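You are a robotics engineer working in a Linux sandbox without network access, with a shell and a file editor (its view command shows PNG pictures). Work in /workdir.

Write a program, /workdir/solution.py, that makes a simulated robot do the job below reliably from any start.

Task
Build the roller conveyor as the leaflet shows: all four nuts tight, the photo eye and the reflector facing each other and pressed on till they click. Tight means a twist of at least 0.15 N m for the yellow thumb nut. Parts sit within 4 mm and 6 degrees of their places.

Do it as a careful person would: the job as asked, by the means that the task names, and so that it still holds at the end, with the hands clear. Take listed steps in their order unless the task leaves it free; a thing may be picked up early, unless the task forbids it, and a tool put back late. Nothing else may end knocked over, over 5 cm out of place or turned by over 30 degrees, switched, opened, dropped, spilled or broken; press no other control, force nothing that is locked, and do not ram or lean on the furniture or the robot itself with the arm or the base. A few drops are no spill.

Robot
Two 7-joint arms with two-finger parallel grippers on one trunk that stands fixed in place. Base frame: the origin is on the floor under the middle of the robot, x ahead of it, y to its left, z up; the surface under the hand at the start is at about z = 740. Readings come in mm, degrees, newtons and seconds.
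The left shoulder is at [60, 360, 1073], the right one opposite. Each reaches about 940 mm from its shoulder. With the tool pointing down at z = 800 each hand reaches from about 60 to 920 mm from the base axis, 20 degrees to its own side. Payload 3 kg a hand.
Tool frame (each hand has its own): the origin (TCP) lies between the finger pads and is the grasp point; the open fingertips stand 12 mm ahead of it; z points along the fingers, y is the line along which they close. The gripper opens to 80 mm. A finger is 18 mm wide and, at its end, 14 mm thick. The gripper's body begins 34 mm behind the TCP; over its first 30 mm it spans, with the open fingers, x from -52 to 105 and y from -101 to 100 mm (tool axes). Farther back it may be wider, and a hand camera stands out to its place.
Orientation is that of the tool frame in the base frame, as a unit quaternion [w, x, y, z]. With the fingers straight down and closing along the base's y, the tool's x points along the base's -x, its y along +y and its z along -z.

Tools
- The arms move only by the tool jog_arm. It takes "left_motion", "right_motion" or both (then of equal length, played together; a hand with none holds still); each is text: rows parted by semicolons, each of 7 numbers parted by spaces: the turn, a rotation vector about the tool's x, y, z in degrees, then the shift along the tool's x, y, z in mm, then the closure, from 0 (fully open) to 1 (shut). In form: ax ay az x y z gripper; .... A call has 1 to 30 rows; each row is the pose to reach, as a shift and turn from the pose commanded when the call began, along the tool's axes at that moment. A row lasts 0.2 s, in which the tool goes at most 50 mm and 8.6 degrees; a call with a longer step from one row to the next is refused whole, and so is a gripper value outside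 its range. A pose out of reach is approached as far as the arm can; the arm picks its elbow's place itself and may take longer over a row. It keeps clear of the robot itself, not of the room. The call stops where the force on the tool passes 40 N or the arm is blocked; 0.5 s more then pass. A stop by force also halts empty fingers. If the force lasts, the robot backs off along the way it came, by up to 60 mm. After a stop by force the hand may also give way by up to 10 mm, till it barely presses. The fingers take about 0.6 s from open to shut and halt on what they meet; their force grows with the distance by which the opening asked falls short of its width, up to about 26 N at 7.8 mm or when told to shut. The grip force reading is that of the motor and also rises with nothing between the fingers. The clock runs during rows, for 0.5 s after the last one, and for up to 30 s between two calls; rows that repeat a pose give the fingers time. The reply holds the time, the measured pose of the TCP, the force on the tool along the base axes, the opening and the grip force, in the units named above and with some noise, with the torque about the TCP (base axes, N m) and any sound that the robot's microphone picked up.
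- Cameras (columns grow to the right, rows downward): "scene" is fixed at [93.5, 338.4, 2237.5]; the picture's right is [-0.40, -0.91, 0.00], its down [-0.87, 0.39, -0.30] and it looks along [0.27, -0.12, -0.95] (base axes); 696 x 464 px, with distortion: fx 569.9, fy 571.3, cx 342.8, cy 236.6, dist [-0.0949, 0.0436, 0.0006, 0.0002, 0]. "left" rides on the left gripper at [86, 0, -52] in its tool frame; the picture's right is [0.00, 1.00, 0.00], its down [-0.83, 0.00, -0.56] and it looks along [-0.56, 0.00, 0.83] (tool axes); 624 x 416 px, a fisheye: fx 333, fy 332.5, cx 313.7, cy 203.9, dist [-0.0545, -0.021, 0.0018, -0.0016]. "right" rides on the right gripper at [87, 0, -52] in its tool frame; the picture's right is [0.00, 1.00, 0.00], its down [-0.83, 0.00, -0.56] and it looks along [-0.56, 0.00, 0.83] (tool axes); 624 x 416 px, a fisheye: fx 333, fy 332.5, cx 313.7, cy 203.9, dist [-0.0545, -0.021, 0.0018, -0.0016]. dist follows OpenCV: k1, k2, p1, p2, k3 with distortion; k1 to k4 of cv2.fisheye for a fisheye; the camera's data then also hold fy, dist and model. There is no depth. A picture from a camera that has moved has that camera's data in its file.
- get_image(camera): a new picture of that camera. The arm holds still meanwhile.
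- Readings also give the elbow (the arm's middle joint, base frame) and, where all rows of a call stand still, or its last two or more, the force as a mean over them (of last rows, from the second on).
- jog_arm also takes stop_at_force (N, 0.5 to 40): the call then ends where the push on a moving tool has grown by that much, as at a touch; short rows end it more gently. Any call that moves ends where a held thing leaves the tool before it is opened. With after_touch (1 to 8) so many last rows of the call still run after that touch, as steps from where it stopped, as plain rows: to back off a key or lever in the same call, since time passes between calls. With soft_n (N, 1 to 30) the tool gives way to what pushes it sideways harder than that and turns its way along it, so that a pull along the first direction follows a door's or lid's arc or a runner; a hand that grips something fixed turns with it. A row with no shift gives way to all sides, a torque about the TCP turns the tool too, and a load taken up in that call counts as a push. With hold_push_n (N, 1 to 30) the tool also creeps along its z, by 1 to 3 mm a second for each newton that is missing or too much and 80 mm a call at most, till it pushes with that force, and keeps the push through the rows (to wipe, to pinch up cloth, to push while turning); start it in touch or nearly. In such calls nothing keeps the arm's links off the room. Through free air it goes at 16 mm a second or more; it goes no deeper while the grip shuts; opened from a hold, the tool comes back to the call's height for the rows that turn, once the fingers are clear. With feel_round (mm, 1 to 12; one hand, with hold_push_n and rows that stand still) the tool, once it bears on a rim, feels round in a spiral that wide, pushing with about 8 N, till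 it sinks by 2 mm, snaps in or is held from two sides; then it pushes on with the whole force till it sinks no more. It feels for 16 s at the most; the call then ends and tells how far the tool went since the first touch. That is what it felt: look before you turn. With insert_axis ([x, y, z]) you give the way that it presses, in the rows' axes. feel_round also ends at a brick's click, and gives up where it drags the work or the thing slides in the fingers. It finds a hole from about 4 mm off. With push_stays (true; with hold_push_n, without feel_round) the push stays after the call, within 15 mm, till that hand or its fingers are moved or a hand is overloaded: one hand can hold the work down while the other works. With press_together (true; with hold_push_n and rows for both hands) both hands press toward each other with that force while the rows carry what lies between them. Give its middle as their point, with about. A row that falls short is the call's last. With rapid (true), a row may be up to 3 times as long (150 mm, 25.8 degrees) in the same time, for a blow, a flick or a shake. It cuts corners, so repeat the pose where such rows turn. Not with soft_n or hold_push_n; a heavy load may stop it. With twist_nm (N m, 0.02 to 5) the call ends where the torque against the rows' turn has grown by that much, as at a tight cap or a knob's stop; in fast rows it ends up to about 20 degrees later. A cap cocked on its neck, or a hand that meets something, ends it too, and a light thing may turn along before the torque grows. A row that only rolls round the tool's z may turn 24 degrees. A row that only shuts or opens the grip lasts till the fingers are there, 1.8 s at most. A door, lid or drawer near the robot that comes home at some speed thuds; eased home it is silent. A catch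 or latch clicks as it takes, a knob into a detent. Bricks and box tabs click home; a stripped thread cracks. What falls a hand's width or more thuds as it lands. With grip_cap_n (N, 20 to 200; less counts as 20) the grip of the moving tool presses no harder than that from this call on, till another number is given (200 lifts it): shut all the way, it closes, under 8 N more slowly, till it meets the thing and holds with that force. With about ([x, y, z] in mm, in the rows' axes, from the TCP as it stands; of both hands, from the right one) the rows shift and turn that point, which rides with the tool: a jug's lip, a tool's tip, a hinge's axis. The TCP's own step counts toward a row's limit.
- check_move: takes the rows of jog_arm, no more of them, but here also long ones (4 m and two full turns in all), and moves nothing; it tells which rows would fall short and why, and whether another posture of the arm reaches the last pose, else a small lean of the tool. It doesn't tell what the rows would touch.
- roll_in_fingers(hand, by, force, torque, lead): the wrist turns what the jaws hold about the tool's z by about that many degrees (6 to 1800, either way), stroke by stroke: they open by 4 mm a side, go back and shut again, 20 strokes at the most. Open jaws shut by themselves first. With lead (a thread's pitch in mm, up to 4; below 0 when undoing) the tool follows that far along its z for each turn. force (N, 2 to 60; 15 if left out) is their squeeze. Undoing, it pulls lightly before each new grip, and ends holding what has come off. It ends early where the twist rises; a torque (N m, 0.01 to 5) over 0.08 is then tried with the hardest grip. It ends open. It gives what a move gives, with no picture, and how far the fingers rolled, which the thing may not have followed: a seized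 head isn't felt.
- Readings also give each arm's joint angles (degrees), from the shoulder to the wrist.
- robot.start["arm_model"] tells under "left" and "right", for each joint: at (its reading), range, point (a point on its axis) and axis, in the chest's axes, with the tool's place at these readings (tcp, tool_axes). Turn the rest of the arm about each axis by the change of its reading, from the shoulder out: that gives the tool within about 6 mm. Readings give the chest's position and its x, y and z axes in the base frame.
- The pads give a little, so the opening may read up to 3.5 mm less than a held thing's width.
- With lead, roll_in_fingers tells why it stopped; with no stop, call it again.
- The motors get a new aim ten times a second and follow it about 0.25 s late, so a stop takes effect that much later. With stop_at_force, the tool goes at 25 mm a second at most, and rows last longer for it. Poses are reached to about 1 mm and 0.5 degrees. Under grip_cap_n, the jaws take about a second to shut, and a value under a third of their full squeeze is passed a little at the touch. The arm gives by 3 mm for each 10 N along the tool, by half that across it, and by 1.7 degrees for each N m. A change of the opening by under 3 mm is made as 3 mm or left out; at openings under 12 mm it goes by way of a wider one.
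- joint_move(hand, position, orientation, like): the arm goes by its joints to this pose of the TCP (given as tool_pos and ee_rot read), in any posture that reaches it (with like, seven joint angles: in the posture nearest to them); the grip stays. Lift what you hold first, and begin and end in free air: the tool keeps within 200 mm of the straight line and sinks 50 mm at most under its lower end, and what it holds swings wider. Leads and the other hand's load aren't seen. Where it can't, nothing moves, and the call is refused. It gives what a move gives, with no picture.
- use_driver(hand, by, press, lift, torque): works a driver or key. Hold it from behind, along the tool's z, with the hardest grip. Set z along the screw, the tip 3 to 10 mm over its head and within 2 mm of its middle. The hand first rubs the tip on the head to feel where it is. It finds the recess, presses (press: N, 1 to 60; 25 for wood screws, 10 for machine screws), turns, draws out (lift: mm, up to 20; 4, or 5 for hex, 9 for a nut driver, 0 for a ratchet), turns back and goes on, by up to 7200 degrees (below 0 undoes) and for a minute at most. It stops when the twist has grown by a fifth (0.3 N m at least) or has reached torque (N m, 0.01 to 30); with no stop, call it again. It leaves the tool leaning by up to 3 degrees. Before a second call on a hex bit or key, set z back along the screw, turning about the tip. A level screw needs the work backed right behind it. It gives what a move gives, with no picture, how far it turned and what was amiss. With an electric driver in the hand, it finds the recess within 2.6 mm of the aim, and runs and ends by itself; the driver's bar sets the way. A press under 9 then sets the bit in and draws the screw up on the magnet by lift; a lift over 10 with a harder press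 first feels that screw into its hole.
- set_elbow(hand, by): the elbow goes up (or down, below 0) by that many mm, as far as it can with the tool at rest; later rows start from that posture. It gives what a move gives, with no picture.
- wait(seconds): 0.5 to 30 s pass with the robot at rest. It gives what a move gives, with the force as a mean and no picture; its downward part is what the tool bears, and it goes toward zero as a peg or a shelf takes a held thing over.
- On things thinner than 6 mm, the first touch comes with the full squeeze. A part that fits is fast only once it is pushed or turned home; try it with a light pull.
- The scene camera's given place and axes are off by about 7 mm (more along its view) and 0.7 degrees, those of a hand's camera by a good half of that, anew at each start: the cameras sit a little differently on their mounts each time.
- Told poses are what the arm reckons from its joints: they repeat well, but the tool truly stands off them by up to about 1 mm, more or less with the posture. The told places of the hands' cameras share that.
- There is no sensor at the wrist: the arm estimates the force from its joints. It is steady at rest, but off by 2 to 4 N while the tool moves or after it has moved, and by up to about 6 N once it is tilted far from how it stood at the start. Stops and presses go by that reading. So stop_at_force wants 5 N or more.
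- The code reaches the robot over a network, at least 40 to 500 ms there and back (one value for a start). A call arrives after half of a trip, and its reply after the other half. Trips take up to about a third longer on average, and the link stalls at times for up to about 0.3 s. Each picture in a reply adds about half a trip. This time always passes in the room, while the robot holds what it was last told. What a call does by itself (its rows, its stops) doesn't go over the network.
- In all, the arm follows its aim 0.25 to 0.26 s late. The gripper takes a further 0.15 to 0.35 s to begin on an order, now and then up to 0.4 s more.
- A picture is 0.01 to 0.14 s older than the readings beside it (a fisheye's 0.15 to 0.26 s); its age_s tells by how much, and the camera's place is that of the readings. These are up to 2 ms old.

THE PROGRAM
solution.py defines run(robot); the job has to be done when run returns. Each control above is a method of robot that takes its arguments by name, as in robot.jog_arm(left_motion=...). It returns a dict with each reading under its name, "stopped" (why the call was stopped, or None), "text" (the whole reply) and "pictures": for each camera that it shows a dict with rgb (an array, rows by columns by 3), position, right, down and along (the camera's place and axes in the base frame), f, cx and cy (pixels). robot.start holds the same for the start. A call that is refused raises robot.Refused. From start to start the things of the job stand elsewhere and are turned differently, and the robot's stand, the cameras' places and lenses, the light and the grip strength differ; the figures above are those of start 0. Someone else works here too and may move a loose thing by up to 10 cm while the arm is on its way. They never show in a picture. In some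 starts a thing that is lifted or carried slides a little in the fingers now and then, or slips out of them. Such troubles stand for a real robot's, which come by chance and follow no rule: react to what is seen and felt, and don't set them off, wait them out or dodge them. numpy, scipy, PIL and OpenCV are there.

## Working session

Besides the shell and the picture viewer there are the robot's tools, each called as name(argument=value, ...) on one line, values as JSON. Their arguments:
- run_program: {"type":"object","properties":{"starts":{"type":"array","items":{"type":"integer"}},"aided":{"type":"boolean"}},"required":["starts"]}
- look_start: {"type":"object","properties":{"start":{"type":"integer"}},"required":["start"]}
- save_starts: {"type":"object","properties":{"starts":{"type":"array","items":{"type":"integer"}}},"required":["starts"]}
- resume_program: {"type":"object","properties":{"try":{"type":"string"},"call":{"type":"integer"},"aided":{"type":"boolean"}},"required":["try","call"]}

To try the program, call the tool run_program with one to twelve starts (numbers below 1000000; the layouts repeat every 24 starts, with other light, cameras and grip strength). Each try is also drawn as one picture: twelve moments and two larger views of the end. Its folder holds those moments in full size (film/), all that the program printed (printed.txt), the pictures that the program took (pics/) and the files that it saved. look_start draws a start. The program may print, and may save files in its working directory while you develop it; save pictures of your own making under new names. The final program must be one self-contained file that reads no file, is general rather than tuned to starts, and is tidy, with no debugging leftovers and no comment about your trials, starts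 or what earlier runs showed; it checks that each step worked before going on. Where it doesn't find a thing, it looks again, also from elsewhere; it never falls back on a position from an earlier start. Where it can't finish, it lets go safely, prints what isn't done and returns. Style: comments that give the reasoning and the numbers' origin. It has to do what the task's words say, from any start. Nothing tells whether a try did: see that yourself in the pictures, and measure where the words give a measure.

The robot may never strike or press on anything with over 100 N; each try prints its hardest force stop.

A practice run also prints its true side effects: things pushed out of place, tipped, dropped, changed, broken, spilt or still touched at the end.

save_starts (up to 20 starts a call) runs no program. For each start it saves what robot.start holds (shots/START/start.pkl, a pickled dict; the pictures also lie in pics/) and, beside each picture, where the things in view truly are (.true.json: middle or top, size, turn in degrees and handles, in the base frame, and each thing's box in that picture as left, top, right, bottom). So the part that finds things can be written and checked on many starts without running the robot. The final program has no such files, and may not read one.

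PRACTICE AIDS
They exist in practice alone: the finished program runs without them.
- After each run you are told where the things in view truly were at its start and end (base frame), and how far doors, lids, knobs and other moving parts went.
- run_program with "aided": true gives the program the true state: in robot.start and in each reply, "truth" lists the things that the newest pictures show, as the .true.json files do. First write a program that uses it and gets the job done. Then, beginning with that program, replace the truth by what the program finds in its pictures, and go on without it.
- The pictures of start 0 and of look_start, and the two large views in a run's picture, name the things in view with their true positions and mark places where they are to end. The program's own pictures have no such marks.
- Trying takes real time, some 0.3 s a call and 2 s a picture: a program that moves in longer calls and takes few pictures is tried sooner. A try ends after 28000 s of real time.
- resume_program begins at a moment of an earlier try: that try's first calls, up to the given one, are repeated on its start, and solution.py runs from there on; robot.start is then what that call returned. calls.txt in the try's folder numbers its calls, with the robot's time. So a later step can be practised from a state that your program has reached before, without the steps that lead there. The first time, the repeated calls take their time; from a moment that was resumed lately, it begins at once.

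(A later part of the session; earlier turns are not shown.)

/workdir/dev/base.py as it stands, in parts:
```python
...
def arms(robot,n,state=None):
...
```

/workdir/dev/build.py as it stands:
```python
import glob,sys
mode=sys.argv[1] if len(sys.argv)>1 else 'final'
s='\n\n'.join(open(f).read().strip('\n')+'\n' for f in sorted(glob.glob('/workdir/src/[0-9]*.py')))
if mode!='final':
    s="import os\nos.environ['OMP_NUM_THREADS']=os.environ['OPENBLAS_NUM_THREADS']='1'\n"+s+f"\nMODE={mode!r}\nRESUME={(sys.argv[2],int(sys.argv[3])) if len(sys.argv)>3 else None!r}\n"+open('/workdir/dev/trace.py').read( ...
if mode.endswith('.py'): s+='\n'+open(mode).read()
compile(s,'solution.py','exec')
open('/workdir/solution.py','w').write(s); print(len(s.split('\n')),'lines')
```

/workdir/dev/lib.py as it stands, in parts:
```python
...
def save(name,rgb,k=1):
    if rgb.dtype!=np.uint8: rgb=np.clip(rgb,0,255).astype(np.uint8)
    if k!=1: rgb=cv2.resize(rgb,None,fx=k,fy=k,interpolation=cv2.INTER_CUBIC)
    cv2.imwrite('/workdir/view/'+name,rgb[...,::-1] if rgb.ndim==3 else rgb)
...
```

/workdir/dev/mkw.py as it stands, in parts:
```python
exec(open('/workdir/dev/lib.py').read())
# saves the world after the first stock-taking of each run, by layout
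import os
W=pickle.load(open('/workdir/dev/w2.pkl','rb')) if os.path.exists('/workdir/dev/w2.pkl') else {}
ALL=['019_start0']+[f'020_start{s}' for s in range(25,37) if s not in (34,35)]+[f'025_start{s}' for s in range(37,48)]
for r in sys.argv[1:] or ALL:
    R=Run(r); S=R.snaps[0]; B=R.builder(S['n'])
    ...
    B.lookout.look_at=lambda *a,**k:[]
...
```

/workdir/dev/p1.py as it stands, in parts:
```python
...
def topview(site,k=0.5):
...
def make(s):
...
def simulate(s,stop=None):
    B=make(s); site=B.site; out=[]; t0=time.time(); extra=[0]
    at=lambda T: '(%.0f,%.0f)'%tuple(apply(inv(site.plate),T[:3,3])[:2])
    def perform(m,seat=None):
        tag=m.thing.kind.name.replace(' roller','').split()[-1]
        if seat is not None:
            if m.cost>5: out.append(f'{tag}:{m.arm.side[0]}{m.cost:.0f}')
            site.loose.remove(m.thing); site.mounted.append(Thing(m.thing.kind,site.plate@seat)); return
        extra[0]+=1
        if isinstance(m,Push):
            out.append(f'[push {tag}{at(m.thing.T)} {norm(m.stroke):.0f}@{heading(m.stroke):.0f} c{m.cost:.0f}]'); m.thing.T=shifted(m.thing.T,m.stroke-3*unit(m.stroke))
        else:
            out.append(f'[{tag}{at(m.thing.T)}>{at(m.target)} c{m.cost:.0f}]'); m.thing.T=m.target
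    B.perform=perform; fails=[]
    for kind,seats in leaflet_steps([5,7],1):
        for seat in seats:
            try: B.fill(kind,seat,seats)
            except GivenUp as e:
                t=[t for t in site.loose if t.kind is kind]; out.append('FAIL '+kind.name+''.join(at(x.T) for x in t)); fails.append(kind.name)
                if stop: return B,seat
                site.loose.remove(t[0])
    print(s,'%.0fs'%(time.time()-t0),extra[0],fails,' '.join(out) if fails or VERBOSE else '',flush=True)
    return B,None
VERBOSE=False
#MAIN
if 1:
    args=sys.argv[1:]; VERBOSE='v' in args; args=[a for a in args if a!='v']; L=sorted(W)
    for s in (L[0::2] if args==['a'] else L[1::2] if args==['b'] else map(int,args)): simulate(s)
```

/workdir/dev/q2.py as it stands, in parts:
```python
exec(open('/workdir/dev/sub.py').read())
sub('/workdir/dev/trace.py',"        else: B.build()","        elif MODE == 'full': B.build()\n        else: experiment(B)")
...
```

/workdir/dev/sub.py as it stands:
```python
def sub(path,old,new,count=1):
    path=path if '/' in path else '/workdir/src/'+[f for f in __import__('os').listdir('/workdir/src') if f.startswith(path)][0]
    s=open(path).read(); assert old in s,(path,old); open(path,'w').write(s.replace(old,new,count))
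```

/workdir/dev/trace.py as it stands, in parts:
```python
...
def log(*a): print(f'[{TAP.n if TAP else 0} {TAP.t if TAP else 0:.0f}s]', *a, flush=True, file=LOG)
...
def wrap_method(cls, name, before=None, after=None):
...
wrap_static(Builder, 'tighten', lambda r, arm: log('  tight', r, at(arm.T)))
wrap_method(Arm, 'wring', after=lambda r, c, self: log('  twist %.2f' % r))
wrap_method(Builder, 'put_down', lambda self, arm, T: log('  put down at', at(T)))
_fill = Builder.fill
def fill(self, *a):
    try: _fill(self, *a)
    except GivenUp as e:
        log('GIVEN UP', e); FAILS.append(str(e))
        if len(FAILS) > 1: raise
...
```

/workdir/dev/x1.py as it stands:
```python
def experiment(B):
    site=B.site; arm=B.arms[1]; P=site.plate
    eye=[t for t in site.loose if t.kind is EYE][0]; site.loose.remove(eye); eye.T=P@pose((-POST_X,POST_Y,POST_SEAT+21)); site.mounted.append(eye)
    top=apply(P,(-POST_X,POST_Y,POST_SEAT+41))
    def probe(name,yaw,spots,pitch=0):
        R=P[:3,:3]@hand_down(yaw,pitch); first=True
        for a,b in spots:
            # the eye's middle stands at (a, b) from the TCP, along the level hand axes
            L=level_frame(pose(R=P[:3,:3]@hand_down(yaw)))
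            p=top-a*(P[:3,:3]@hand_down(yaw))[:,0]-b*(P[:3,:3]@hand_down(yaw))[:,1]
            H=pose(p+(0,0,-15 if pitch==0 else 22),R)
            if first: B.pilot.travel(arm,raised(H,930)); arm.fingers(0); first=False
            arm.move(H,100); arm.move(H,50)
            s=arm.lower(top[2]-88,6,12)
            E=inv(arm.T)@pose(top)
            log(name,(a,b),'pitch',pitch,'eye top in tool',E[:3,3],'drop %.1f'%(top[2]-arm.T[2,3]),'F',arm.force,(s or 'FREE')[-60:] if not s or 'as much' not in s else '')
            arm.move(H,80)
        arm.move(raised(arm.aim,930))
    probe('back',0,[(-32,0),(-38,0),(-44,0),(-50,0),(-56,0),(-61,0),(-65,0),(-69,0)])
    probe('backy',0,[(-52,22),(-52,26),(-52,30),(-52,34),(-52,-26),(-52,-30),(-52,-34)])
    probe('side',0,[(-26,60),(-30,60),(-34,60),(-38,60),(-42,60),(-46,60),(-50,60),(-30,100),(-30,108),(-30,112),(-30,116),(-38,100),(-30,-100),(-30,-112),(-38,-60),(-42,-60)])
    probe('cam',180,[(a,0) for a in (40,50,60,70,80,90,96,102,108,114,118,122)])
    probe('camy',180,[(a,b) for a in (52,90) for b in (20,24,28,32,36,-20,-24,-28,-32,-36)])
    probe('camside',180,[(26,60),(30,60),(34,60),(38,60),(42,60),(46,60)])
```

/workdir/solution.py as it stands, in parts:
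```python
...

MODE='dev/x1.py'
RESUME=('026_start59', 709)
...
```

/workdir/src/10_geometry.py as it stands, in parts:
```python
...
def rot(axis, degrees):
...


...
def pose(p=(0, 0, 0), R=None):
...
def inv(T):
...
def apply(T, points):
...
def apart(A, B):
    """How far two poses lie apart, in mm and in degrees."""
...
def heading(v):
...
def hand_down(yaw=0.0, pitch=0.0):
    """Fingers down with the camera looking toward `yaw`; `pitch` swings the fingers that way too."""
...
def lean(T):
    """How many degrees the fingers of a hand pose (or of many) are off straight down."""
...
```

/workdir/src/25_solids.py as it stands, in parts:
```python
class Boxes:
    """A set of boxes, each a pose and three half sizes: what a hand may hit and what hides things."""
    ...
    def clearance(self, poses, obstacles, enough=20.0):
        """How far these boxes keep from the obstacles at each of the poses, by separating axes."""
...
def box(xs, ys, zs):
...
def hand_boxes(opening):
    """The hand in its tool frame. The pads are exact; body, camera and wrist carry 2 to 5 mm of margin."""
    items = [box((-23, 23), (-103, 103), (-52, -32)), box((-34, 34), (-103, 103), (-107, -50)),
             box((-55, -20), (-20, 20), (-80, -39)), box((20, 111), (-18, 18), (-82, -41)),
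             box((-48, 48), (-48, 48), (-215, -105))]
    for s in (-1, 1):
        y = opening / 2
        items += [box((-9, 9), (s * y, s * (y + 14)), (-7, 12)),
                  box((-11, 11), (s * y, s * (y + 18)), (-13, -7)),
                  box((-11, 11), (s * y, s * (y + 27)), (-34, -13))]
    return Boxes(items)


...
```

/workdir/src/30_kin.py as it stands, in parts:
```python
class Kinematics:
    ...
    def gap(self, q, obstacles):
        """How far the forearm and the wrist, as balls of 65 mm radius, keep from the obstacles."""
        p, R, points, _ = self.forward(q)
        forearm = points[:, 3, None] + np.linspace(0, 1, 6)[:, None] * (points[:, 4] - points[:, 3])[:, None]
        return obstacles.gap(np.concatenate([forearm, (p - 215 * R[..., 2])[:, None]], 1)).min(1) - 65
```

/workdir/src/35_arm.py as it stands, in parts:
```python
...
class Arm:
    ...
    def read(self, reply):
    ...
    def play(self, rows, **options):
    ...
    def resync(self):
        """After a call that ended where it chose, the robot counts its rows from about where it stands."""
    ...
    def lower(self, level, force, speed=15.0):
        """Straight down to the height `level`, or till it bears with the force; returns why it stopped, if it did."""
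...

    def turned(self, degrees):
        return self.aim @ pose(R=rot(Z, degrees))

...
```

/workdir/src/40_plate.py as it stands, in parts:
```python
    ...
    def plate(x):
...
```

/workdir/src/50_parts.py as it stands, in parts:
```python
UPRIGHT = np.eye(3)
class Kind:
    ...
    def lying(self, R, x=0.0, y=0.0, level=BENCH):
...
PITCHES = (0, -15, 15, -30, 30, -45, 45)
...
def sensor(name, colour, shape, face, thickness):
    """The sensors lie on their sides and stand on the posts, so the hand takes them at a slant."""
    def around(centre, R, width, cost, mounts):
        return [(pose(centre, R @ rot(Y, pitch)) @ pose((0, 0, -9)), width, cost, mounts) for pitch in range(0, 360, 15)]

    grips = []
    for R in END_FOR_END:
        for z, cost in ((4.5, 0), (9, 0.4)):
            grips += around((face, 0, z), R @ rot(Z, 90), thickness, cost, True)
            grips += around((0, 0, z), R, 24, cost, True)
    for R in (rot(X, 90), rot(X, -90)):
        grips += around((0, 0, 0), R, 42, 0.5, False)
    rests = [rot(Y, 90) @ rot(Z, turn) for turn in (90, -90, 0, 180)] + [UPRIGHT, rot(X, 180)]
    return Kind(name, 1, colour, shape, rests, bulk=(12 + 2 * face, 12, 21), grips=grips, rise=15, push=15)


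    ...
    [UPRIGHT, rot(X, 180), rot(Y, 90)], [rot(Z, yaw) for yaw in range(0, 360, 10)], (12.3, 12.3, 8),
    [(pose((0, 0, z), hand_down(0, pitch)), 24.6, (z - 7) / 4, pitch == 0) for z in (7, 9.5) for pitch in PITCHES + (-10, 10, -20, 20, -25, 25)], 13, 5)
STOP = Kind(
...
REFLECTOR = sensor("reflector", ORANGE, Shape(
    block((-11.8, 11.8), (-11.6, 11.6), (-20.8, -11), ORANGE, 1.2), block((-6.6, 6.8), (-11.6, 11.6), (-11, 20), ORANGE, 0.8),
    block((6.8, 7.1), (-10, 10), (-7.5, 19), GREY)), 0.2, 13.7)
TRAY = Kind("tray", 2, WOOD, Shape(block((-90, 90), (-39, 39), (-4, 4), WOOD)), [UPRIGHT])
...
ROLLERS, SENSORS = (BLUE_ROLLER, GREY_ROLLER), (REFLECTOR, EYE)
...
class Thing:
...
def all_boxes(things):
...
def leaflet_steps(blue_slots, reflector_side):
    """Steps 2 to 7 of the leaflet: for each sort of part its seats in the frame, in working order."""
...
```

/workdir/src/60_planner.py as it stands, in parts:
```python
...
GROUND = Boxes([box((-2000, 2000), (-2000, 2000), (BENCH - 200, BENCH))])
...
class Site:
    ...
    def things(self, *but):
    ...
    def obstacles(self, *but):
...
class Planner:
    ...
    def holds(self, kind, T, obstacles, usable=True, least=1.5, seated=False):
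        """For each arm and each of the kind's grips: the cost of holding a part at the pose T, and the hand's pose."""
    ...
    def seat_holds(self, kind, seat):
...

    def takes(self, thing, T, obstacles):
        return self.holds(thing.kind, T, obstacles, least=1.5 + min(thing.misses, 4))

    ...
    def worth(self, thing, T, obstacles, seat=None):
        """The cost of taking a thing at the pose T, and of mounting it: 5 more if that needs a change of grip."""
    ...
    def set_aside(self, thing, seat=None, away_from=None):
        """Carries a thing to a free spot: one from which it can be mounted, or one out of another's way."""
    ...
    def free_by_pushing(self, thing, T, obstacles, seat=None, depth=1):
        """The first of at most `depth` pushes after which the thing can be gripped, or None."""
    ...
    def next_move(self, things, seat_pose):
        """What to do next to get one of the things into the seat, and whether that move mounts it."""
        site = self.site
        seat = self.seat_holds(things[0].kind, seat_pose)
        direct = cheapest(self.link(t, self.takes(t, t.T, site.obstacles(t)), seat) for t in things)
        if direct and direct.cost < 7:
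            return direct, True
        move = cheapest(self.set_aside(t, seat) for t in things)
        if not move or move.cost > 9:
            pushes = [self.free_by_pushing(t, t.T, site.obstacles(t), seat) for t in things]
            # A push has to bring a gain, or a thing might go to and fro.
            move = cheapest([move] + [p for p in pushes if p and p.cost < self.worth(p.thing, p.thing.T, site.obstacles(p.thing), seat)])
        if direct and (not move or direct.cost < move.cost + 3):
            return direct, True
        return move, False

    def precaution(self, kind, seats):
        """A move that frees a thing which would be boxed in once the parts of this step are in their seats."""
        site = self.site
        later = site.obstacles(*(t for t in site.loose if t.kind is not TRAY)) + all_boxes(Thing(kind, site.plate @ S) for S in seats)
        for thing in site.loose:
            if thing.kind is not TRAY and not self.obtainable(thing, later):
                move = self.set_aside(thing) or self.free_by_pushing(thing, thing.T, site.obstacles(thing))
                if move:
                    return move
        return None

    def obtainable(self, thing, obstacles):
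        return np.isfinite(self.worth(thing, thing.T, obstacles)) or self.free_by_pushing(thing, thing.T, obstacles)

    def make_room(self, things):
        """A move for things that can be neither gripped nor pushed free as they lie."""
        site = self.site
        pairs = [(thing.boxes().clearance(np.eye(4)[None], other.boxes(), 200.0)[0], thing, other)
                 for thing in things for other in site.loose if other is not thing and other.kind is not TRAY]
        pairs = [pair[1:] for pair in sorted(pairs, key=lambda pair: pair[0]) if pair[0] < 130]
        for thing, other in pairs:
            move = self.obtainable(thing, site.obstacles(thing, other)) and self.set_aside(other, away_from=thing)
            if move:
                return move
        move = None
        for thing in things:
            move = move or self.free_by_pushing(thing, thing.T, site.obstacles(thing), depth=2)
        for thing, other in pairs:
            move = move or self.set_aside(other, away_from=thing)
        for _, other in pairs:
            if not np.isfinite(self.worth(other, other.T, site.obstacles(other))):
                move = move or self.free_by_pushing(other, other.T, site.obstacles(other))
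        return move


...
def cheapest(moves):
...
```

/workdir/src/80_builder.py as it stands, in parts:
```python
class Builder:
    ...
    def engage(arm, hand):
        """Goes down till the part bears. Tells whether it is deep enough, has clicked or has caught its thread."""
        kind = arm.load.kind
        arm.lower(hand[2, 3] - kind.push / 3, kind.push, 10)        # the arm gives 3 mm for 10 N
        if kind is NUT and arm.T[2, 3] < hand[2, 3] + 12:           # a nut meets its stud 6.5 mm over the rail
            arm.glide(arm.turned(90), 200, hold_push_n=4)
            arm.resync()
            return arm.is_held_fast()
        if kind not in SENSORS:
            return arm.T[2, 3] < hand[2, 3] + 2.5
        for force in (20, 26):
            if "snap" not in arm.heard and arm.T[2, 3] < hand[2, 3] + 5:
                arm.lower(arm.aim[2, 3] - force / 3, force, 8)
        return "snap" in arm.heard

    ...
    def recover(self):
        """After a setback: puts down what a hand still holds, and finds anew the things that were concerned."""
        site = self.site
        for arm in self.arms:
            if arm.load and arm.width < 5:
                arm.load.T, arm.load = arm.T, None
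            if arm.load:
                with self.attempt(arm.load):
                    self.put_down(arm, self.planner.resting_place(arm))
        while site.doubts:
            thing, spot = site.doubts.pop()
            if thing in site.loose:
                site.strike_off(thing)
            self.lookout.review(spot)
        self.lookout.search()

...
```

```bash
cd /workdir; python - <<'E'
s=open('dev/x1.py').read()
s=s[:s.index("    probe('back',0")]
s=s.replace("def probe(name,yaw,spots,pitch=0):","def probe(name,yaw,spots,pitch=0,arm=arm):")
s+="""    probe('side',0,[(a,b) for b in (-100,-80,-60,-42,42) for a in (-28,-31,-34,-37)]+[(-40,-42),(-43,-42),(-28,80),(-26,100),(-22,100),(-15,110),(-15,113),(-15,-110),(-15,-113)])
    probe('camside',180,[(a,b) for b in (-100,-70,42,100) for a in (28,31,34,37)])
    probe('left',0,[(-31,-100),(-31,100),(-34,-100),(-34,100),(-50,0)],arm=B.arms[0])
"""
open('dev/x1.py','w').write(s)
E
python dev/build.py dev/x1.py 026_start59 709
```

```text
2093 lines
```

resume_program(try="026_start59", call=709)

```text
start 59: the program ran to its end; ended at 2178 s after 119 calls; force stops 1, the hardest at 44 N; side effects: none; picture: runs/029_start59/film.png
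truly, at the start (base frame, mm): grey roller middle [712.0, 518.0, 751.0], turned 93.0 degrees; grey roller middle [777.0, -441.0, 751.0], turned -23.0 degrees; grey roller middle [702.0, 358.0, 759.0], turned -94.0 degrees; grey roller middle [518.0, 429.0, 751.0], turned -89.0 degrees; grey roller middle [555.0, -20.0, 751.0], turned 1.0 degrees; blue roller middle [705.0, 402.0, 759.0], turned -94.0 degrees; grey roller middle [695.0, -325.0, 759.0], turned -90.0 degrees; blue roller middle [497.0, -204.0, 751.0], turned -9.0 degrees; white guide rail middle [494.0, 46.0, 748.0], turned -93.0 degrees; white guide rail middle [592.0, 249.0, 748.0], turned -178.0 degrees; red end stop middle [428.0, -75.0, 764.0], turned 173.0 degrees; yellow thumb nut middle [436.0, 68.0, 748.0], turned 146.0 degrees; yellow thumb nut middle [434.0, 121.0, 748.0], turned 103.0 degrees; yellow thumb nut middle [412.0, 230.0, 748.0], turned 30.0 degrees; yellow thumb nut middle [530.0, 317.0, 748.0], turned 0.0 degrees; black photo eye middle [633.0, -419.0, 752.0], turned 125.0 degrees
truly, at the end (base frame, mm): grey roller middle [666.0, 52.0, 802.0], turned 90.0 degrees; grey roller middle [665.0, 166.0, 802.0], turned 90.0 degrees; grey roller middle [666.0, 91.0, 802.0], turned -90.0 degrees; grey roller middle [665.0, -24.0, 802.0], turned -90.0 degrees; grey roller middle [666.0, 205.0, 802.0], turned 90.0 degrees; blue roller middle [666.0, -62.0, 802.0], turned -90.0 degrees; grey roller middle [666.0, 128.0, 802.0], turned -90.0 degrees; blue roller middle [666.0, 15.0, 802.0], turned -90.0 degrees; white guide rail middle [717.0, 72.0, 818.0], turned -90.0 degrees; white guide rail middle [614.0, 71.0, 818.0], turned 90.0 degrees; red end stop middle [666.0, -96.0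, 811.0], turned 90.0 degrees; yellow thumb nut middle [717.0, 186.0, 834.0], turned 81.0 degrees; yellow thumb nut middle [717.0, -42.0, 834.0], turned 36.0 degrees; yellow thumb nut middle [613.0, 186.0, 834.0], turned -18.0 degrees; yellow thumb nut middle [613.0, -42.0, 834.0], turned -65.0 degrees; black photo eye middle [582.0, 15.0, 837.0], turned -90.0 degrees
mounted 17 setbacks 0 [] |     raise Setback(f"the {self.side} arm was stopped: {stopped}") | <run_path>.Setback: the right arm was stopped: stopped in row 7 (right hand): the force on the tool  | [828 2178s] end cpu 1
```

```bash
cd /workdir; cut -c1-170 runs/029_start59/log.txt | sed 's/eye top in tool//; s/pitch 0//; s/^\[[0-9 s]*\]//; s/drop.*F \[/F[/' | tr -s ' '
```

```text
 side (-28, -100) [ -28.1 -100.27 -35.43] F[ 0.3 -0.1 0.1] 
 side (-31, -100) [-33.67 -99.97 -63.2 ] F[-2.3 0.9 1.2] 
 side (-34, -100) [ -34.73 -100.46 -69.79] F[-1.1 -0.8 -0.3] 
 side (-37, -100) [-36.19 -99.52 -83.2 ] F[ 1.1 0.3 -0.1] 
 side (-28, -80) [-27.69 -80.2 -35.18] F[ 0.3 -0.4 2. ] 
 side (-31, -80) [-31.09 -80.64 -44.13] F[1.3 0.3 1.7] 
 side (-34, -80) [-35.42 -80.79 -80.57] F[ 1. -0.5 -0.2] 
 side (-37, -80) [-36.1 -79.17 -81.74] F[ 1.2 -1.7 2.5] 
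 side (-28, -60) [-28.03 -60.11 -35.38] F[2.3 0.8 1.2] 
 side (-31, -60) [-31.67 -60.39 -80.13] F[-0.3 1.3 0.8] 
 side (-34, -60) [-34.09 -60.08 -81.41] F[ 0.4 -0.3 1.4] 
 side (-37, -60) [-37.6 -59.97 -84.8 ] F[ 1.9 -0.2 -0.2] 
 side (-28, -42) [-27.72 -41.91 -35.16] F[-0.3 0. 0.9] 
 side (-31, -42) [-31.72 -42.69 -81.75] F[1.1 0.4 1.6] 
 side (-34, -42) [-33.83 -41.99 -83.8 ] F[ 1.2 -1.8 9.4] FREE
 side (-37, -42) [-37.52 -41.94 -85.15] F[-1.1 -0.3 4. ] FREE
 side (-28, 42) [-27.97 42.37 -35.06] F[ 0.2 -0.9 0.2] 
 side (-31, 42) [-30.84 42.07 -61.43] F[1.1 1. 1.3] 
 side (-34, 42) [-34.5 41.72 -88.3 ] F[0.9 1.1 0. ] FREE
 side (-37, 42) [-36.9 42.22 -88.1 ] F[ 1. -0.4 -1. ] FREE
 side (-40, -42) [-40.07 -41.97 -87.9 ] F[2.7 0. 0.7] FREE
 side (-43, -42) [-42.77 -41.87 -88.3 ] F[0.5 0.6 1.5] FREE
 side (-28, 80) [-28.7 80.18 -35.78] F[ 2.4 -0.8 0.3] 
 side (-26, 100) [-25.49 99.77 -34.5 ] F[0.4 0.5 2. ] 
 side (-22, 100) [-22.22 100.7 -34.3 ] F[-0.2 -0.7 0.8] 
 side (-15, 110) [-15.25 109.79 -39.58] F[1.8 0.3 1.2] 
 side (-15, 113) [-15.16 114.88 -85.19] F[ 0.6 -2.6 2.4] FREE
 ! jog_arm stopped in row 7 (right hand): the force on the tool passed its limit at 44 N (the readings are from after the stop); the commanded pose is now th
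Traceback (most recent call last):
 File "solution.py", line 2066, in run
 else: experiment(B)
 ~~~~~~~~~~^^^
 File "solution.py", line 2090, in experiment
 probe('side',0,[(a,b) for b in (-100,-80,-60,-42,42) for a in (-28,-31,-34,-37)]+[(-40,-42),(-43,-42),(-28,80),(-26,100),(-22,100),(-15,110),(-15,113),(-15,-110),(-15
 ~~~~~^^^^^^^^^^^^^^^^^^^^^^^^^^^^^^^^^^^^^^^^^^^^^^^^^^^^^^^^^^^^^^^^^^^^^^^^^^^^^^^^^^^^^^^^^^^^^^^^^^^^^^^^^^^^^^^^^^^^^^^^^^^^^^^^^^^^^^^^^^^^^^^^^^^^^^^^^^^^^^^^^
 File "solution.py", line 2084, in probe
 arm.move(H,100); arm.move(H,50)
 ~~~~~~~~^^^^^^^
 File "solution.py", line 465, in move
 raise Setback(f"the {self.side} arm was stopped: {stopped}")
<run_path>.Setback: the right arm was stopped: stopped in row 7 (right hand): the force on the tool passed its limit at 44 N (the readings are from after the stop); the c
 end cpu 1
```

```bash
cd /workdir; python - <<'E'
exec(open('dev/sub.py').read())
sub('25','''    """The hand in its tool frame. The pads are exact; body, camera and wrist carry 2 to 5 mm of margin."""
    items = [box((-23, 23), (-103, 103), (-52, -32)), box((-34, 34), (-103, 103), (-107, -50)),
             box((-55, -20), (-20, 20), (-80, -39)), box((20, 111), (-18, 18), (-82, -41)),
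             box((-48, 48), (-48, 48), (-215, -105))]
''','''    """The hand in its tool frame, measured by touch. The pads are exact; the rest carries 2 mm of margin."""
    items = [box((-21, 21), (-103, 103), (-60, -32.5)), box((-26.5, 26.5), (-103, 103), (-107, -56)),
             box((-54, -20), (-19, 19), (-100, -42.5)), box((-48, 48), (-48, 48), (-215, -95)),
             box((20, 85), (-11, 11), (-100, -69)),                                             # the camera's bracket
             (pose((93, 0, -66), rot(Y, -34)), np.array([14.5, 17, 14.5]))]                     # and its housing
''')
sub('30','''        """How far the forearm and the wrist, as balls of 65 mm radius, keep from the obstacles."""''','''        """How far the forearm and the wrist keep from the obstacles, as balls that are largest at the elbow."""''')
sub('30','''        return obstacles.gap(np.concatenate([forearm, (p - 215 * R[..., 2])[:, None]], 1)).min(1) - 65''','''        return (obstacles.gap(np.concatenate([forearm, (p - 215 * R[..., 2])[:, None]], 1)) - (130, 115, 90, 65, 65, 65, 65)).min(1)''')
E
OMP_NUM_THREADS=1 python dev/mkw.py 026_start58 026_start59; (OMP_NUM_THREADS=1 timeout 500 python dev/p1.py v 7 15 > /tmp/a.txt 2>&1 &  OMP_NUM_THREADS=1 timeout 500 python dev/p1.py v 16 19 > /tmp/b.txt 2>&1; wait); cat /tmp/a.txt /tmp/b.txt
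```

```text
026_start58 {}
026_start59 {}
7 26s 3 [] [push rail(-142,23) 27@-176 c2] [nut(110,130)>(-180,-0) c3] [reflector(-90,-371)>(-180,0) c4] eye:r9
15 20s 4 [] [push blue(130,-140) 53@-113 c3] [push rail(-115,14) 68@176 c4] [nut(138,139)>(-180,0) c2] [eye(62,-476)>(-180,0) c5]
16 27s 4 [] [push rail(-104,18) 173@-90 c6] [push nut(119,-89) 15@90 c4] [push nut(124,63) 123@-90 c11] [nut(124,-57)>(-180,-0) c2]
19 36s 7 [] [push blue(-41,-502) 53@29 c4] [push nut(114,6) 15@90 c6] [nut(114,18)>(-210,135) c1] [push grey(36,207) 39@2 c3] [push rail(-134,24) 39@-180 c1] [nut(131,251)>(-180,-0) c0] [reflector(-163,-420)>(-180,-0) c4]
```

```bash
cd /workdir; python - <<'E'
exec(open('dev/sub.py').read())
sub('50',"for z, cost in ((4.5, 0), (9, 0.4)):","for z, cost in ((4.5, 0), (9, 0.4), (12, 1)):")
sub('50','''    [(pose((0, 0, z), hand_down(0, pitch)), 24.6, (z - 7) / 4, pitch == 0) for z in (7, 9.5) for pitch in PITCHES + (-10, 10, -20, 20, -25, 25)], 13, 5)''',
'''    [(pose((0, 0, z), hand_down(0, pitch)), 24.6, (z - 7) / 4, pitch == 0 and z < 10)
     for z in (7, 9.5, 13) for pitch in PITCHES + (-8, 8, -22, 22)], 13, 5)''')
E
(OMP_NUM_THREADS=1 timeout 560 python dev/p1.py v a > /tmp/a.txt 2>&1 &  OMP_NUM_THREADS=1 timeout 560 python dev/p1.py v b > /tmp/b.txt 2>&1; wait); sort -n /tmp/a.txt /tmp/b.txt | cut -c1-330
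```

```text
0 26s 2 [] [push grey(32,-205) 39@2 c3] [push rail(-128,7) 53@178 c2] eye:r5
1 40s 4 [] [push blue(-8,-191) 27@-87 c3] [push grey(111,105) 173@87 c5] [push rail(-125,6) 53@176 c3] [push stop(120,-101) 68@-95 c3] eye:r7
2 19s 3 [] [push grey(24,-191) 68@-1 c3] [push rail(-115,-31) 103@-95 c5] [eye(-53,-404)>(-180,-0) c4]
3 40s 5 [] [push grey(71,194) 27@-6 c2] [push rail(-118,-10) 53@180 c4] [reflector(-163,-193)>(-180,-0) c5] [push eye(73,-194) 39@7 c8] [eye(109,-189)>(-180,-0) c5]
4 22s 5 [] [grey(55,246)>(-225,-165) c5] [push rail(-140,1) 39@178 c2] [nut(-45,198)>(-180,-75) c4] [stop(-216,-339)>(-180,-0) c4] [reflector(171,-213)>(-180,0) c4]
5 27s 4 [] [push blue(28,422) 27@90 c1] [push grey(23,192) 68@0 c3] [push grey(-67,-200) 15@-166 c4] [eye(-121,-131)>(-180,60) c7] eye:r5
6 28s 5 [] [push blue(43,-198) 39@-4 c3] [push rail(-131,11) 53@174 c2] [nut(-1,212)>(-180,-0) c2] [reflector(-73,-233)>(-180,-0) c4] [eye(-58,-476)>(-180,0) c6]
7 29s 3 [] [push rail(-142,23) 27@-176 c2] [nut(110,130)>(-180,0) c3] [reflector(-90,-371)>(-180,0) c4] eye:r9
8 32s 4 [] [push grey(11,-188) 83@-2 c3] [push grey(-23,193) 123@1 c3] [push rail(-121,36) 53@179 c3] [reflector(-121,-196)>(-180,0) c4]
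9 28s 4 [] [push grey(51,203) 15@17 c3] [push grey(18,-210) 53@-0 c4] [push rail(-132,5) 39@-179 c1] [eye(-139,-238)>(-180,-0) c4]
10 30s 5 [] [push grey(37,-213) 68@-102 c3] [push grey(4,222) 53@7 c3] [eye(-95,-244)>(-105,285) c0] [push rail(-105,-51) 83@-90 c5] [eye(-105,285)>(-180,-0) c5]
11 19s 2 [] [push grey(-109,-76) 103@-89 c4] [eye(-32,-476)>(-180,0) c4]
13 25s 3 [] [push grey(150,-504) 27@100 c2] [push rail(-127,53) 39@-177 c4] [reflector(-220,-293)>(-180,-0) c4]
15 23s 4 [] [push blue(130,-140) 53@-113 c3] [push rail(-115,14) 68@176 c4] [nut(138,139)>(-180,0) c1] [eye(62,-476)>(-180,0) c5]
17 17s 2 [] [reflector(-129,-89)>(-180,-0) c5] [eye(23,-199)>(-180,60) c8] eye:r5
19 32s 8 [] [push blue(-41,-502) 53@29 c4] [push nut(114,6) 15@90 c6] [push grey(36,207) 39@2 c3] [push rail(-134,24) 39@-180 c1] [nut(-156,360)>(-180,0) c0] [push nut(114,18) 53@-90 c15] [nut(114,-32)>(-180,0) c5] [reflector(-163,-420)>(-180,-0) c4]
21 19s 5 [] [push blue(4,-197) 103@-175 c3] [push grey(19,198) 83@169 c3] [push rail(-126,4) 53@177 c3] [nut(241,197)>(-180,-0) c4] [reflector(-120,-473)>(-180,0) c4]
23 17s 3 [] [push rail(-129,-11) 123@-97 c5] [push reflector(117,-171) 39@-98 c7] [reflector(112,-207)>(-180,0) c4]
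```

```bash
cd /workdir; cat > dev/q.py <<'E'
exec(open('/workdir/dev/p1.py').read().split('#MAIN')[0])
B=make(12); site=B.site; pl=B.planner
t=[t for t in site.loose if t.kind is REFLECTOR][0]; print(apply(inv(site.plate),t.T[:3,3]),t.T[2,:3], site.plate[:3,3])
print('leaflet',apply(inv(site.plate),site.tall.items[0][0][:3,3]),heading(site.tall.items[0][0][:3,0]))
site.loose=[t]
for kind,seats in leaflet_steps([5,7],1)[:5]: site.mounted+=[Thing(kind,site.plate@s) for s in seats]
def show(name,h):
    for arm in B.arms:
        c,H=h[arm]; k=np.flatnonzero(np.isfinite(c))
        print(name,arm.side,[(int(i),int(lean(H[i])),round(float(c[i]),1)) for i in k][:60])
show('seat',pl.seat_holds(REFLECTOR,leaflet_steps([5,7],1)[5][1][0]))
show('take',pl.takes(t,t.T,site.obstacles(t)))
for yaw in (0,90,180,270):
    T=REFLECTOR.lying(rot(Z,yaw),450,0); 
    h=pl.holds(REFLECTOR,T,Boxes(),least=4)
    c,H=h[B.arms[1]]; k=np.flatnonzero(np.isfinite(c)&(lean(H)>40)); print('upright',yaw,[(int(i),int(lean(H[i]))) for i in k])
E
OMP_NUM_THREADS=1 python dev/q.py | cut -c1-900
```

```text
[ -18.67 -215.31    0.27] [-0.  1.  0.] [564.78 -44.47 751.3 ]
leaflet [214.98  77.92 118.67] -10.660873934019511
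seat left [(9, 45, 2.6), (10, 29, 1.0), (11, 15, 0.2), (12, 0, 0.0), (13, 15, 0.6), (36, 0, 0.1), (37, 15, 0.3), (38, 29, 1.0), (39, 45, 2.9), (40, 59, 5.2), (57, 45, 2.8), (58, 29, 1.4), (59, 15, 0.6), (60, 0, 0.4), (61, 15, 0.8), (84, 0, 0.5), (85, 15, 0.7), (86, 29, 1.4), (87, 45, 3.3), (88, 59, 5.4), (104, 60, 5.3), (105, 45, 3.4), (106, 29, 2.0), (107, 15, 1.2), (108, 0, 1.0), (109, 15, 1.3), (132, 0, 1.1), (133, 15, 1.3), (134, 29, 2.0), (135, 45, 3.9), (136, 59, 6.0), (155, 15, 7.4), (156, 0, 3.3), (157, 15, 1.8), (158, 29, 1.2), (159, 45, 2.6), (178, 29, 1.2), (179, 15, 0.3), (180, 0, 0.1), (181, 15, 0.2), (203, 15, 7.6), (204, 0, 3.6), (205, 15, 2.2), (206, 29, 1.6), (207, 45, 2.9), (226, 29, 1.6), (227, 15, 0.7), (228, 0, 0.5), (229, 15, 0.6), (251, 15, 8.1), (252, 0, 4.2), (253, 15, 2.8), (254, 29, 2.2), (255, 45, 3.5), (256, 59, 5.3), (274, 29, 2.2), (275, 15, 1.3), (276, 0, 
seat right [(9, 45, 8.0), (10, 29, 5.7), (11, 15, 3.4), (12, 0, 2.0), (13, 15, 1.0), (36, 0, 0.1), (37, 15, 0.3), (38, 29, 1.6), (39, 45, 4.6), (40, 59, 7.0), (57, 45, 8.2), (58, 29, 6.1), (59, 15, 3.8), (60, 0, 2.4), (61, 15, 1.2), (84, 0, 0.5), (85, 15, 0.7), (86, 29, 2.0), (87, 45, 4.9), (88, 59, 7.1), (104, 60, 11.2), (105, 45, 8.8), (106, 29, 6.7), (107, 15, 4.4), (108, 0, 3.0), (109, 15, 1.7), (132, 0, 1.1), (133, 15, 1.3), (134, 29, 2.6), (135, 45, 5.5), (136, 59, 7.7), (155, 15, 0.7), (156, 0, 0.1), (157, 15, 0.2), (158, 29, 0.6), (159, 45, 1.5), (178, 29, 1.8), (179, 15, 0.3), (180, 0, 0.1), (181, 15, 0.2), (203, 15, 0.9), (204, 0, 0.4), (205, 15, 0.6), (206, 29, 1.0), (207, 45, 1.8), (226, 29, 2.1), (227, 15, 0.7), (228, 0, 0.5), (229, 15, 0.6), (230, 29, 0.9), (251, 15, 1.4), (252, 0, 1.0), (253, 15, 1.2), (254, 29, 1.6), (255, 45, 2.3), (256, 59, 3.6), (274, 29, 2.7), (275, 1
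take left []
take right []
upright 0 [(15, 45), (16, 59), (39, 45), (40, 59), (63, 45), (64, 59), (87, 45), (88, 59), (105, 45), (111, 45), (112, 59), (129, 45), (135, 45), (136, 59), (159, 45), (160, 59), (183, 45), (184, 59), (207, 45), (208, 59), (231, 45), (232, 59), (249, 45), (255, 45), (256, 59), (273, 45), (279, 45), (280, 59)]
upright 90 [(15, 45), (16, 59), (39, 45), (40, 59), (63, 45), (64, 59), (87, 45), (88, 59), (105, 45), (111, 45), (112, 59), (129, 45), (135, 45), (136, 59), (159, 45), (160, 59), (183, 45), (184, 59), (207, 45), (208, 59), (231, 45), (232, 59), (249, 45), (255, 45), (256, 59), (273, 45), (279, 45), (280, 59)]
upright 180 [(15, 45), (16, 59), (39, 45), (40, 59), (63, 45), (64, 59), (87, 45), (88, 59), (105, 45), (111, 45), (112, 59), (129, 45), (135, 45), (136, 59), (159, 45), (160, 59), (183, 45), (184, 59), (207, 45), (208, 59), (231, 45), (232, 59), (249, 45), (255, 45), (256, 59), (273, 45), (279, 45), (280, 59)]
upright 270 [(15, 45), (16, 59), (39, 45), (40, 59), (63, 45), (64, 59), (87, 45), (88, 59), (105, 45), (111, 45), (112, 59), (129, 45), (135, 45), (136, 59), (159, 45), (160, 59), (183, 45), (184, 59), (207, 45), (208, 59), (231, 45), (232, 59), (249, 45), (255, 45), (256, 59), (273, 45), (279, 45), (280, 59)]
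```

```bash
cd /workdir; python - <<'E'
exec(open('dev/sub.py').read())
sub('/workdir/dev/p1.py',"    B.perform=perform; fails=[]","""    def loud(m,seat=None):
        perform(m,seat)
        if LOUD: print('%.0fs'%(time.time()-t0),m.thing.kind.name,'mount %.0f'%m.cost if seat is not None else out[-1],flush=True)
    B.perform=loud; fails=[]""")
sub('/workdir/dev/p1.py',"VERBOSE=False","VERBOSE=LOUD=False")
sub('/workdir/dev/p1.py',"VERBOSE='v' in args; args=[a for a in args if a!='v']","VERBOSE='v' in args; LOUD='l' in args; args=[a for a in args if a not in 'vl']")
E
(OMP_NUM_THREADS=1 timeout 150 python dev/p1.py l 12 > /tmp/a.txt 2>&1 &  OMP_NUM_THREADS=1 timeout 150 python dev/p1.py v 14 18 20 22 > /tmp/b.txt 2>&1; wait); cat /tmp/a.txt /tmp/b.txt | cut -c1-330
cat > dev/q.py <<'E'
exec(open('/workdir/dev/p1.py').read().split('#MAIN')[0])
save('a.png',topview(make(12).site,0.8))
E
python dev/q.py
```

```text
7s blue roller mount 0
7s blue roller mount 1
14s grey roller mount 0
15s grey roller mount 0
15s grey roller mount 1
15s grey roller mount 1
16s grey roller mount 1
18s grey roller [push grey(-123,58) 123@90 c4]
18s grey roller mount 1
22s guide rail mount 0
24s guide rail [push rail(-140,14) 27@-179 c2]
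24s guide rail mount 1
27s thumb nut mount 0
27s thumb nut mount 0
27s thumb nut mount 0
28s thumb nut mount 3
29s end stop mount 1
31s reflector [push reflector(-19,-215) 68@-150 c8]
48s photo eye [eye(-137,-202)>(-180,0) c0]
77s reflector [push reflector(-75,-248) 27@30 c1]
102s reflector [push reflector(-54,-236) 39@120 c4]
104s reflector [push reflector(-72,-205) 53@-60 c8]
133s reflector [push reflector(-47,-248) 15@30 c1]
148s reflector [push reflector(-37,-242) 15@-60 c6]
14 15s 1 [] [push rail(-127,17) 39@-174 c3] reflector:r7
18 13s 1 [] [push rail(-140,-29) 27@-174 c2]
20 10s 1 [] [reflector(-142,-325)>(-180,60) c5] eye:r6
22 20s 5 [] [grey(54,229)>(0,-315) c5] [push grey(-115,61) 203@93 c5] [rail(-153,106)>(-180,0) c7] [nut(-110,-85)>(-180,-0) c4] [reflector(-223,-369)>(-180,-0) c5]
```

View /workdir/view/a.png

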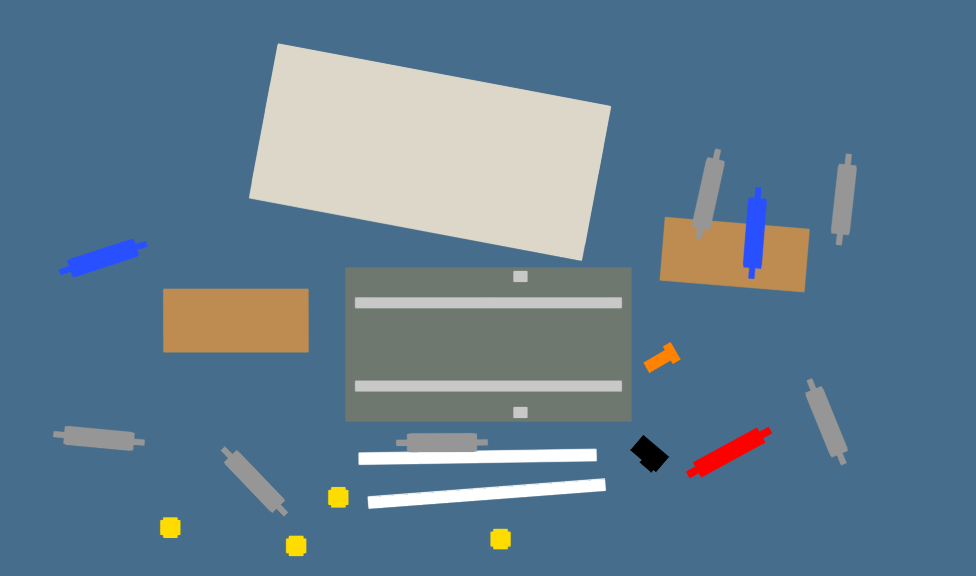

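```bash
cd /workdir; python - <<'E'
exec(open('dev/sub.py').read())
sub('60','''    def takes(self, thing, T, obstacles):''','''    def standing_holds(self, kind):
        """Like seat_holds, for standing a sensor up on the open bench, from where any post is in reach."""
        H = kind.lying(UPRIGHT) @ kind.grips
        clear = (hand_boxes(30).clearance(H, GROUND, 2.0) > 1.4) & kind.mounts
        return {arm: (np.where(clear, kind.costs + 5, np.inf), H) for arm in self.arms}

    def takes(self, thing, T, obstacles):''')
sub('60','''        move = cheapest(self.set_aside(t, seat) for t in things)
''','''        move = cheapest(self.set_aside(t, seat) for t in things)
        if not move and kind in SENSORS:
            move = self.set_aside(things[0], self.standing_holds(kind))
''')
sub('60','''        site = self.site
        seat = self.seat_holds(things[0].kind, seat_pose)''','''        site, kind = self.site, things[0].kind
        seat = self.seat_holds(kind, seat_pose)''')
sub('60','''        """A move that frees a thing which would be boxed in once the parts of this step are in their seats."""
        site = self.site
        later = site.obstacles(*(t for t in site.loose if t.kind is not TRAY)) + all_boxes(Thing(kind, site.plate @ S) for S in seats)
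        for thing in site.loose:
            if thing.kind is not TRAY and not self.obtainable(thing, later):
                move = self.set_aside(thing) or self.free_by_pushing(thing, thing.T, site.obstacles(thing))
                if move:
                    return move
        return None

    def obtainable(self, thing, obstacles):
        return np.isfinite(self.worth(thing, thing.T, obstacles)) or self.free_by_pushing(thing, thing.T, obstacles)
''','''        """A move that frees a thing which would be much harder to get once the parts of this step are in their seats."""
        site = self.site
        parts = [t for t in site.loose if t.kind is not TRAY]
        now = site.obstacles(*parts)
        later = now + all_boxes(Thing(kind, site.plate @ S) for S in seats)
        for thing in parts:
            trouble = self.trouble(thing, later)
            if trouble > 7 and trouble > self.trouble(thing, now) + 4:
                move = self.set_aside(thing) or self.free_by_pushing(thing, thing.T, site.obstacles(thing)) or self.make_room([thing])
                if move:
                    return move
        return None

    def trouble(self, thing, obstacles):
        """The cost of getting hold of a thing, after a push if need be."""
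        cost = self.worth(thing, thing.T, obstacles)
        return cost if np.isfinite(cost) else (self.free_by_pushing(thing, thing.T, obstacles) or [np.inf])[0]
''')
sub('60','''move = self.obtainable(thing, site.obstacles(thing, other)) and self.set_aside(other, away_from=thing)''','''move = np.isfinite(self.trouble(thing, site.obstacles(thing, other))) and self.set_aside(other, away_from=thing)''')
sub('35','''    def turned(self, degrees):''','''    def feel_in(self, force):
        """From a rim that the load bears on: feels round for the hole, and presses down into it."""
        self.play([np.r_[np.zeros(6), self.closure]] * 2, hold_push_n=force, feel_round=3, insert_axis=(-self.aim[2, :3]).tolist())
        self.resync()

    def turned(self, degrees):''')
sub('80','''        arm.lower(hand[2, 3] - kind.push / 3, kind.push, 10)        # the arm gives 3 mm for 10 N
''','''        arm.lower(hand[2, 3] - kind.push / 3, kind.push, 10)        # the arm gives 3 mm for 10 N
        if kind in SENSORS and 4 < arm.T[2, 3] - hand[2, 3] < 11:   # on the top of its post, 8 mm over the seat
            arm.feel_in(kind.push + 5)
''')
sub('/workdir/dev/trace.py',"wrap_method(Arm, 'wring'","wrap_method(Arm, 'feel_in', lambda self, f: self.T, lambda r, c, self, f: log('  felt', (self.T - c)[:3, 3], self.force, self.reply['text'].split('chest axes')[1].split('\\n', 1)[1].replace('\\n', ' | ')[:300], self.reply['stopped']))\nwrap_method(Arm, 'wring'")
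sub('/workdir/dev/trace.py',"def fill(self, *a):\n","def fill(self, *a):\n    if any(apart(t.T, self.site.plate @ a[1])[0] < 1 for t in self.site.mounted): return\n")
E
python dev/build.py full 026_start58 699; (OMP_NUM_THREADS=1 timeout 250 python dev/p1.py v 12 19 7 15 16 > /tmp/a.txt 2>&1 &)
```

```text
2095 lines
```

resume_program(try="026_start58", call=699)

```text
start 58: the program ran to its end; ended at 1842 s after 99 calls; force stops 0; side effects: none; picture: runs/030_start58/film.png
truly, at the start (base frame, mm): grey roller middle [542.0, 377.0, 751.0], turned 154.0 degrees; grey roller middle [693.0, -300.0, 759.0], turned -102.0 degrees; grey roller middle [675.0, 262.0, 759.0], turned -92.0 degrees; grey roller middle [669.0, 177.0, 751.0], turned -83.0 degrees; grey roller middle [702.0, -258.0, 759.0], turned -102.0 degrees; blue roller middle [676.0, 306.0, 759.0], turned -92.0 degrees; grey roller middle [643.0, -475.0, 751.0], turned 16.0 degrees; blue roller middle [852.0, -402.0, 751.0], turned 77.0 degrees; white guide rail middle [497.0, -83.0, 748.0], turned -99.0 degrees; white guide rail middle [561.0, -97.0, 748.0], turned 90.0 degrees; red end stop middle [535.0, -460.0, 764.0], turned -60.0 degrees; yellow thumb nut middle [516.0, 151.0, 748.0], turned 78.0 degrees; yellow thumb nut middle [434.0, 135.0, 748.0], turned 45.0 degrees; yellow thumb nut middle [444.0, 274.0, 748.0], turned 80.0 degrees; yellow thumb nut middle [774.0, 205.0, 748.0], turned -128.0 degrees; black photo eye middle [571.0, -287.0, 752.0], turned 178.0 degrees
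truly, at the end (base frame, mm): grey roller middle [666.0, -124.0, 802.0], turned -90.0 degrees; grey roller middle [665.0, 28.0, 802.0], turned -90.0 degrees; grey roller middle [665.0, -10.0, 802.0], turned -90.0 degrees; grey roller middle [665.0, 105.0, 802.0], turned -90.0 degrees; grey roller middle [666.0, 67.0, 802.0], turned -90.0 degrees; blue roller middle [666.0, -86.0, 802.0], turned -90.0 degrees; grey roller middle [666.0, -48.0, 802.0], turned -90.0 degrees; blue roller middle [666.0, -161.0, 802.0], turned 90.0 degrees; white guide rail middle [717.0, -27.0, 818.0], turned -90.0 degrees; white guide rail middle [613.0, -27.0, 818.0], turned 90.0 degrees; red end stop middle [665.0, -196.0, 811.0], turned -90.0 degrees; yellow thumb nut middle [717.0, 86.0, 834.0], turned 29.0 degrees; yellow thumb nut middle [717.0, -142.0, 834.0], turned -9.0 degrees; yellow thumb nut middle [613.0, -142.0, 834.0], turned 32.0 degrees; yellow thumb nut middle [613.0, 86.0, 834.0], turned -169.0 degrees; black photo eye middle [582.0, -85.0, 837.0], turned -89.0 degrees
mounted 17 setbacks 1 [] | [798 1842s] end cpu 13
```

```bash
cd /workdir; cat /tmp/a.txt; cut -c1-600 runs/030_start58/log.txt
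```

```text
12 54s 6 [] [push grey(-123,58) 123@90 c4] [push rail(-140,14) 27@-179 c2] [push reflector(-19,-215) 68@-150 c8] [reflector(-75,-248)>(-180,135) c7] [reflector(-180,135)>(-180,0) c4] [eye(-137,-202)>(-180,75) c6]
19 31s 7 [] [push blue(-41,-502) 53@29 c4] [push nut(114,6) 15@90 c6] [nut(114,18)>(-210,135) c1] [push grey(36,207) 39@2 c3] [push rail(-134,24) 39@-180 c1] [nut(131,251)>(-180,-0) c0] [reflector(-163,-420)>(-180,-0) c4]
7 22s 3 [] [push rail(-142,23) 27@-176 c2] [nut(110,130)>(-180,0) c3] [reflector(-90,-371)>(-180,0) c4] eye:r9
15 17s 4 [] [push blue(130,-140) 53@-113 c3] [push rail(-115,14) 68@176 c4] [nut(138,139)>(-180,0) c1] [eye(62,-476)>(-180,0) c5]
16 23s 4 [] [push rail(-104,18) 173@-90 c6] [push nut(119,-89) 15@90 c4] [push nut(124,63) 39@90 c11] [nut(124,99)>(-180,-0) c3]
[699 1686s] PICK right reflector (413,-168,752) -> (749,-84,837) lean 45 cost 4.7 cpu 1
[716 1709s]   frame not registered
[716 1709s]   load [-0.4   0.32 -0.34] [ 0.01 -2.09  0.02]
[719 1722s]   ! jog_arm stopped in row 2 (right hand): it sank and bears again, or is held from two sides; the commanded pose is now the measured one heard: snap
[719 1722s]   felt [ 0.2 -2.7 -9. ] [-0.4  0.2  0.5] heard: snap | stopped in row 2 (right hand): it sank and bears again, or is held from two sides; the commanded pose is now the measured one stopped in row 2 (right hand): it sank and bears again, or is held from two sides; the commanded pose is now the measured one
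[719 1722s]   insert True [ 0.44 -2.88 -2.06] F [-0.4  0.2  0.5] stop
[724 1727s]   seat reflector [-0.14 -1.79 -0.64] [0.09 0.25 0.06] 0.79
[724 1727s] PICK left photo eye (559,244,752) -> (484,-44,752) lean 0 cost 4.5 cpu 4
[733 1742s]   gone photo eye (559,243,752)
Trying again: the photo eye does not lie as it did
[738 1749s]   refit tray (673,287,744) [ 2.27 -0.62 -0.  ] 0.3
[744 1755s]   found photo eye (540,191,752) -175 up [-0. -1.  0.] 0.89 
[744 1755s]   missing {} cpu 7
[744 1755s] PICK left photo eye (540,191,752) -> (484,16,752) lean 0 cost 6.5 cpu 11
[748 1765s]   refit tray (675,286,744) [-2.8   0.87 -0.06] 0.2
[754 1773s]   put down at (484,16,752)
[761 1784s]   load [-0.16  0.54 -0.18] [-0.   -0.12  0.06]
[768 1794s] PICK right photo eye (484,16,752) -> (579,-84,837) lean 45 cost 4.9 cpu 12
[788 1822s]   frame not registered
[788 1822s]   load [0.89 0.59 1.16] [ 0.01 -0.11  0.04]
[791 1832s]   ! jog_arm stopped in row 2 (right hand): it sank and bears again, or is held from two sides; the commanded pose is now the measured one heard: snap
[791 1832s]   felt [ 0.2 -2.3 -9.1] [ 0.   0.4 -0.2] heard: snap | stopped in row 2 (right hand): it sank and bears again, or is held from two sides; the commanded pose is now the measured one stopped in row 2 (right hand): it sank and bears again, or is held from two sides; the commanded pose is now the measured one
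[791 1832s]   insert True [ 0.17 -2.33 -1.96] F [ 0.   0.4 -0.2] stop
[796 1837s]   seat photo eye [-0.13 -0.49 -0.94] [-0.58  0.25  0.09] 0.88
[798 1842s] end cpu 13
```

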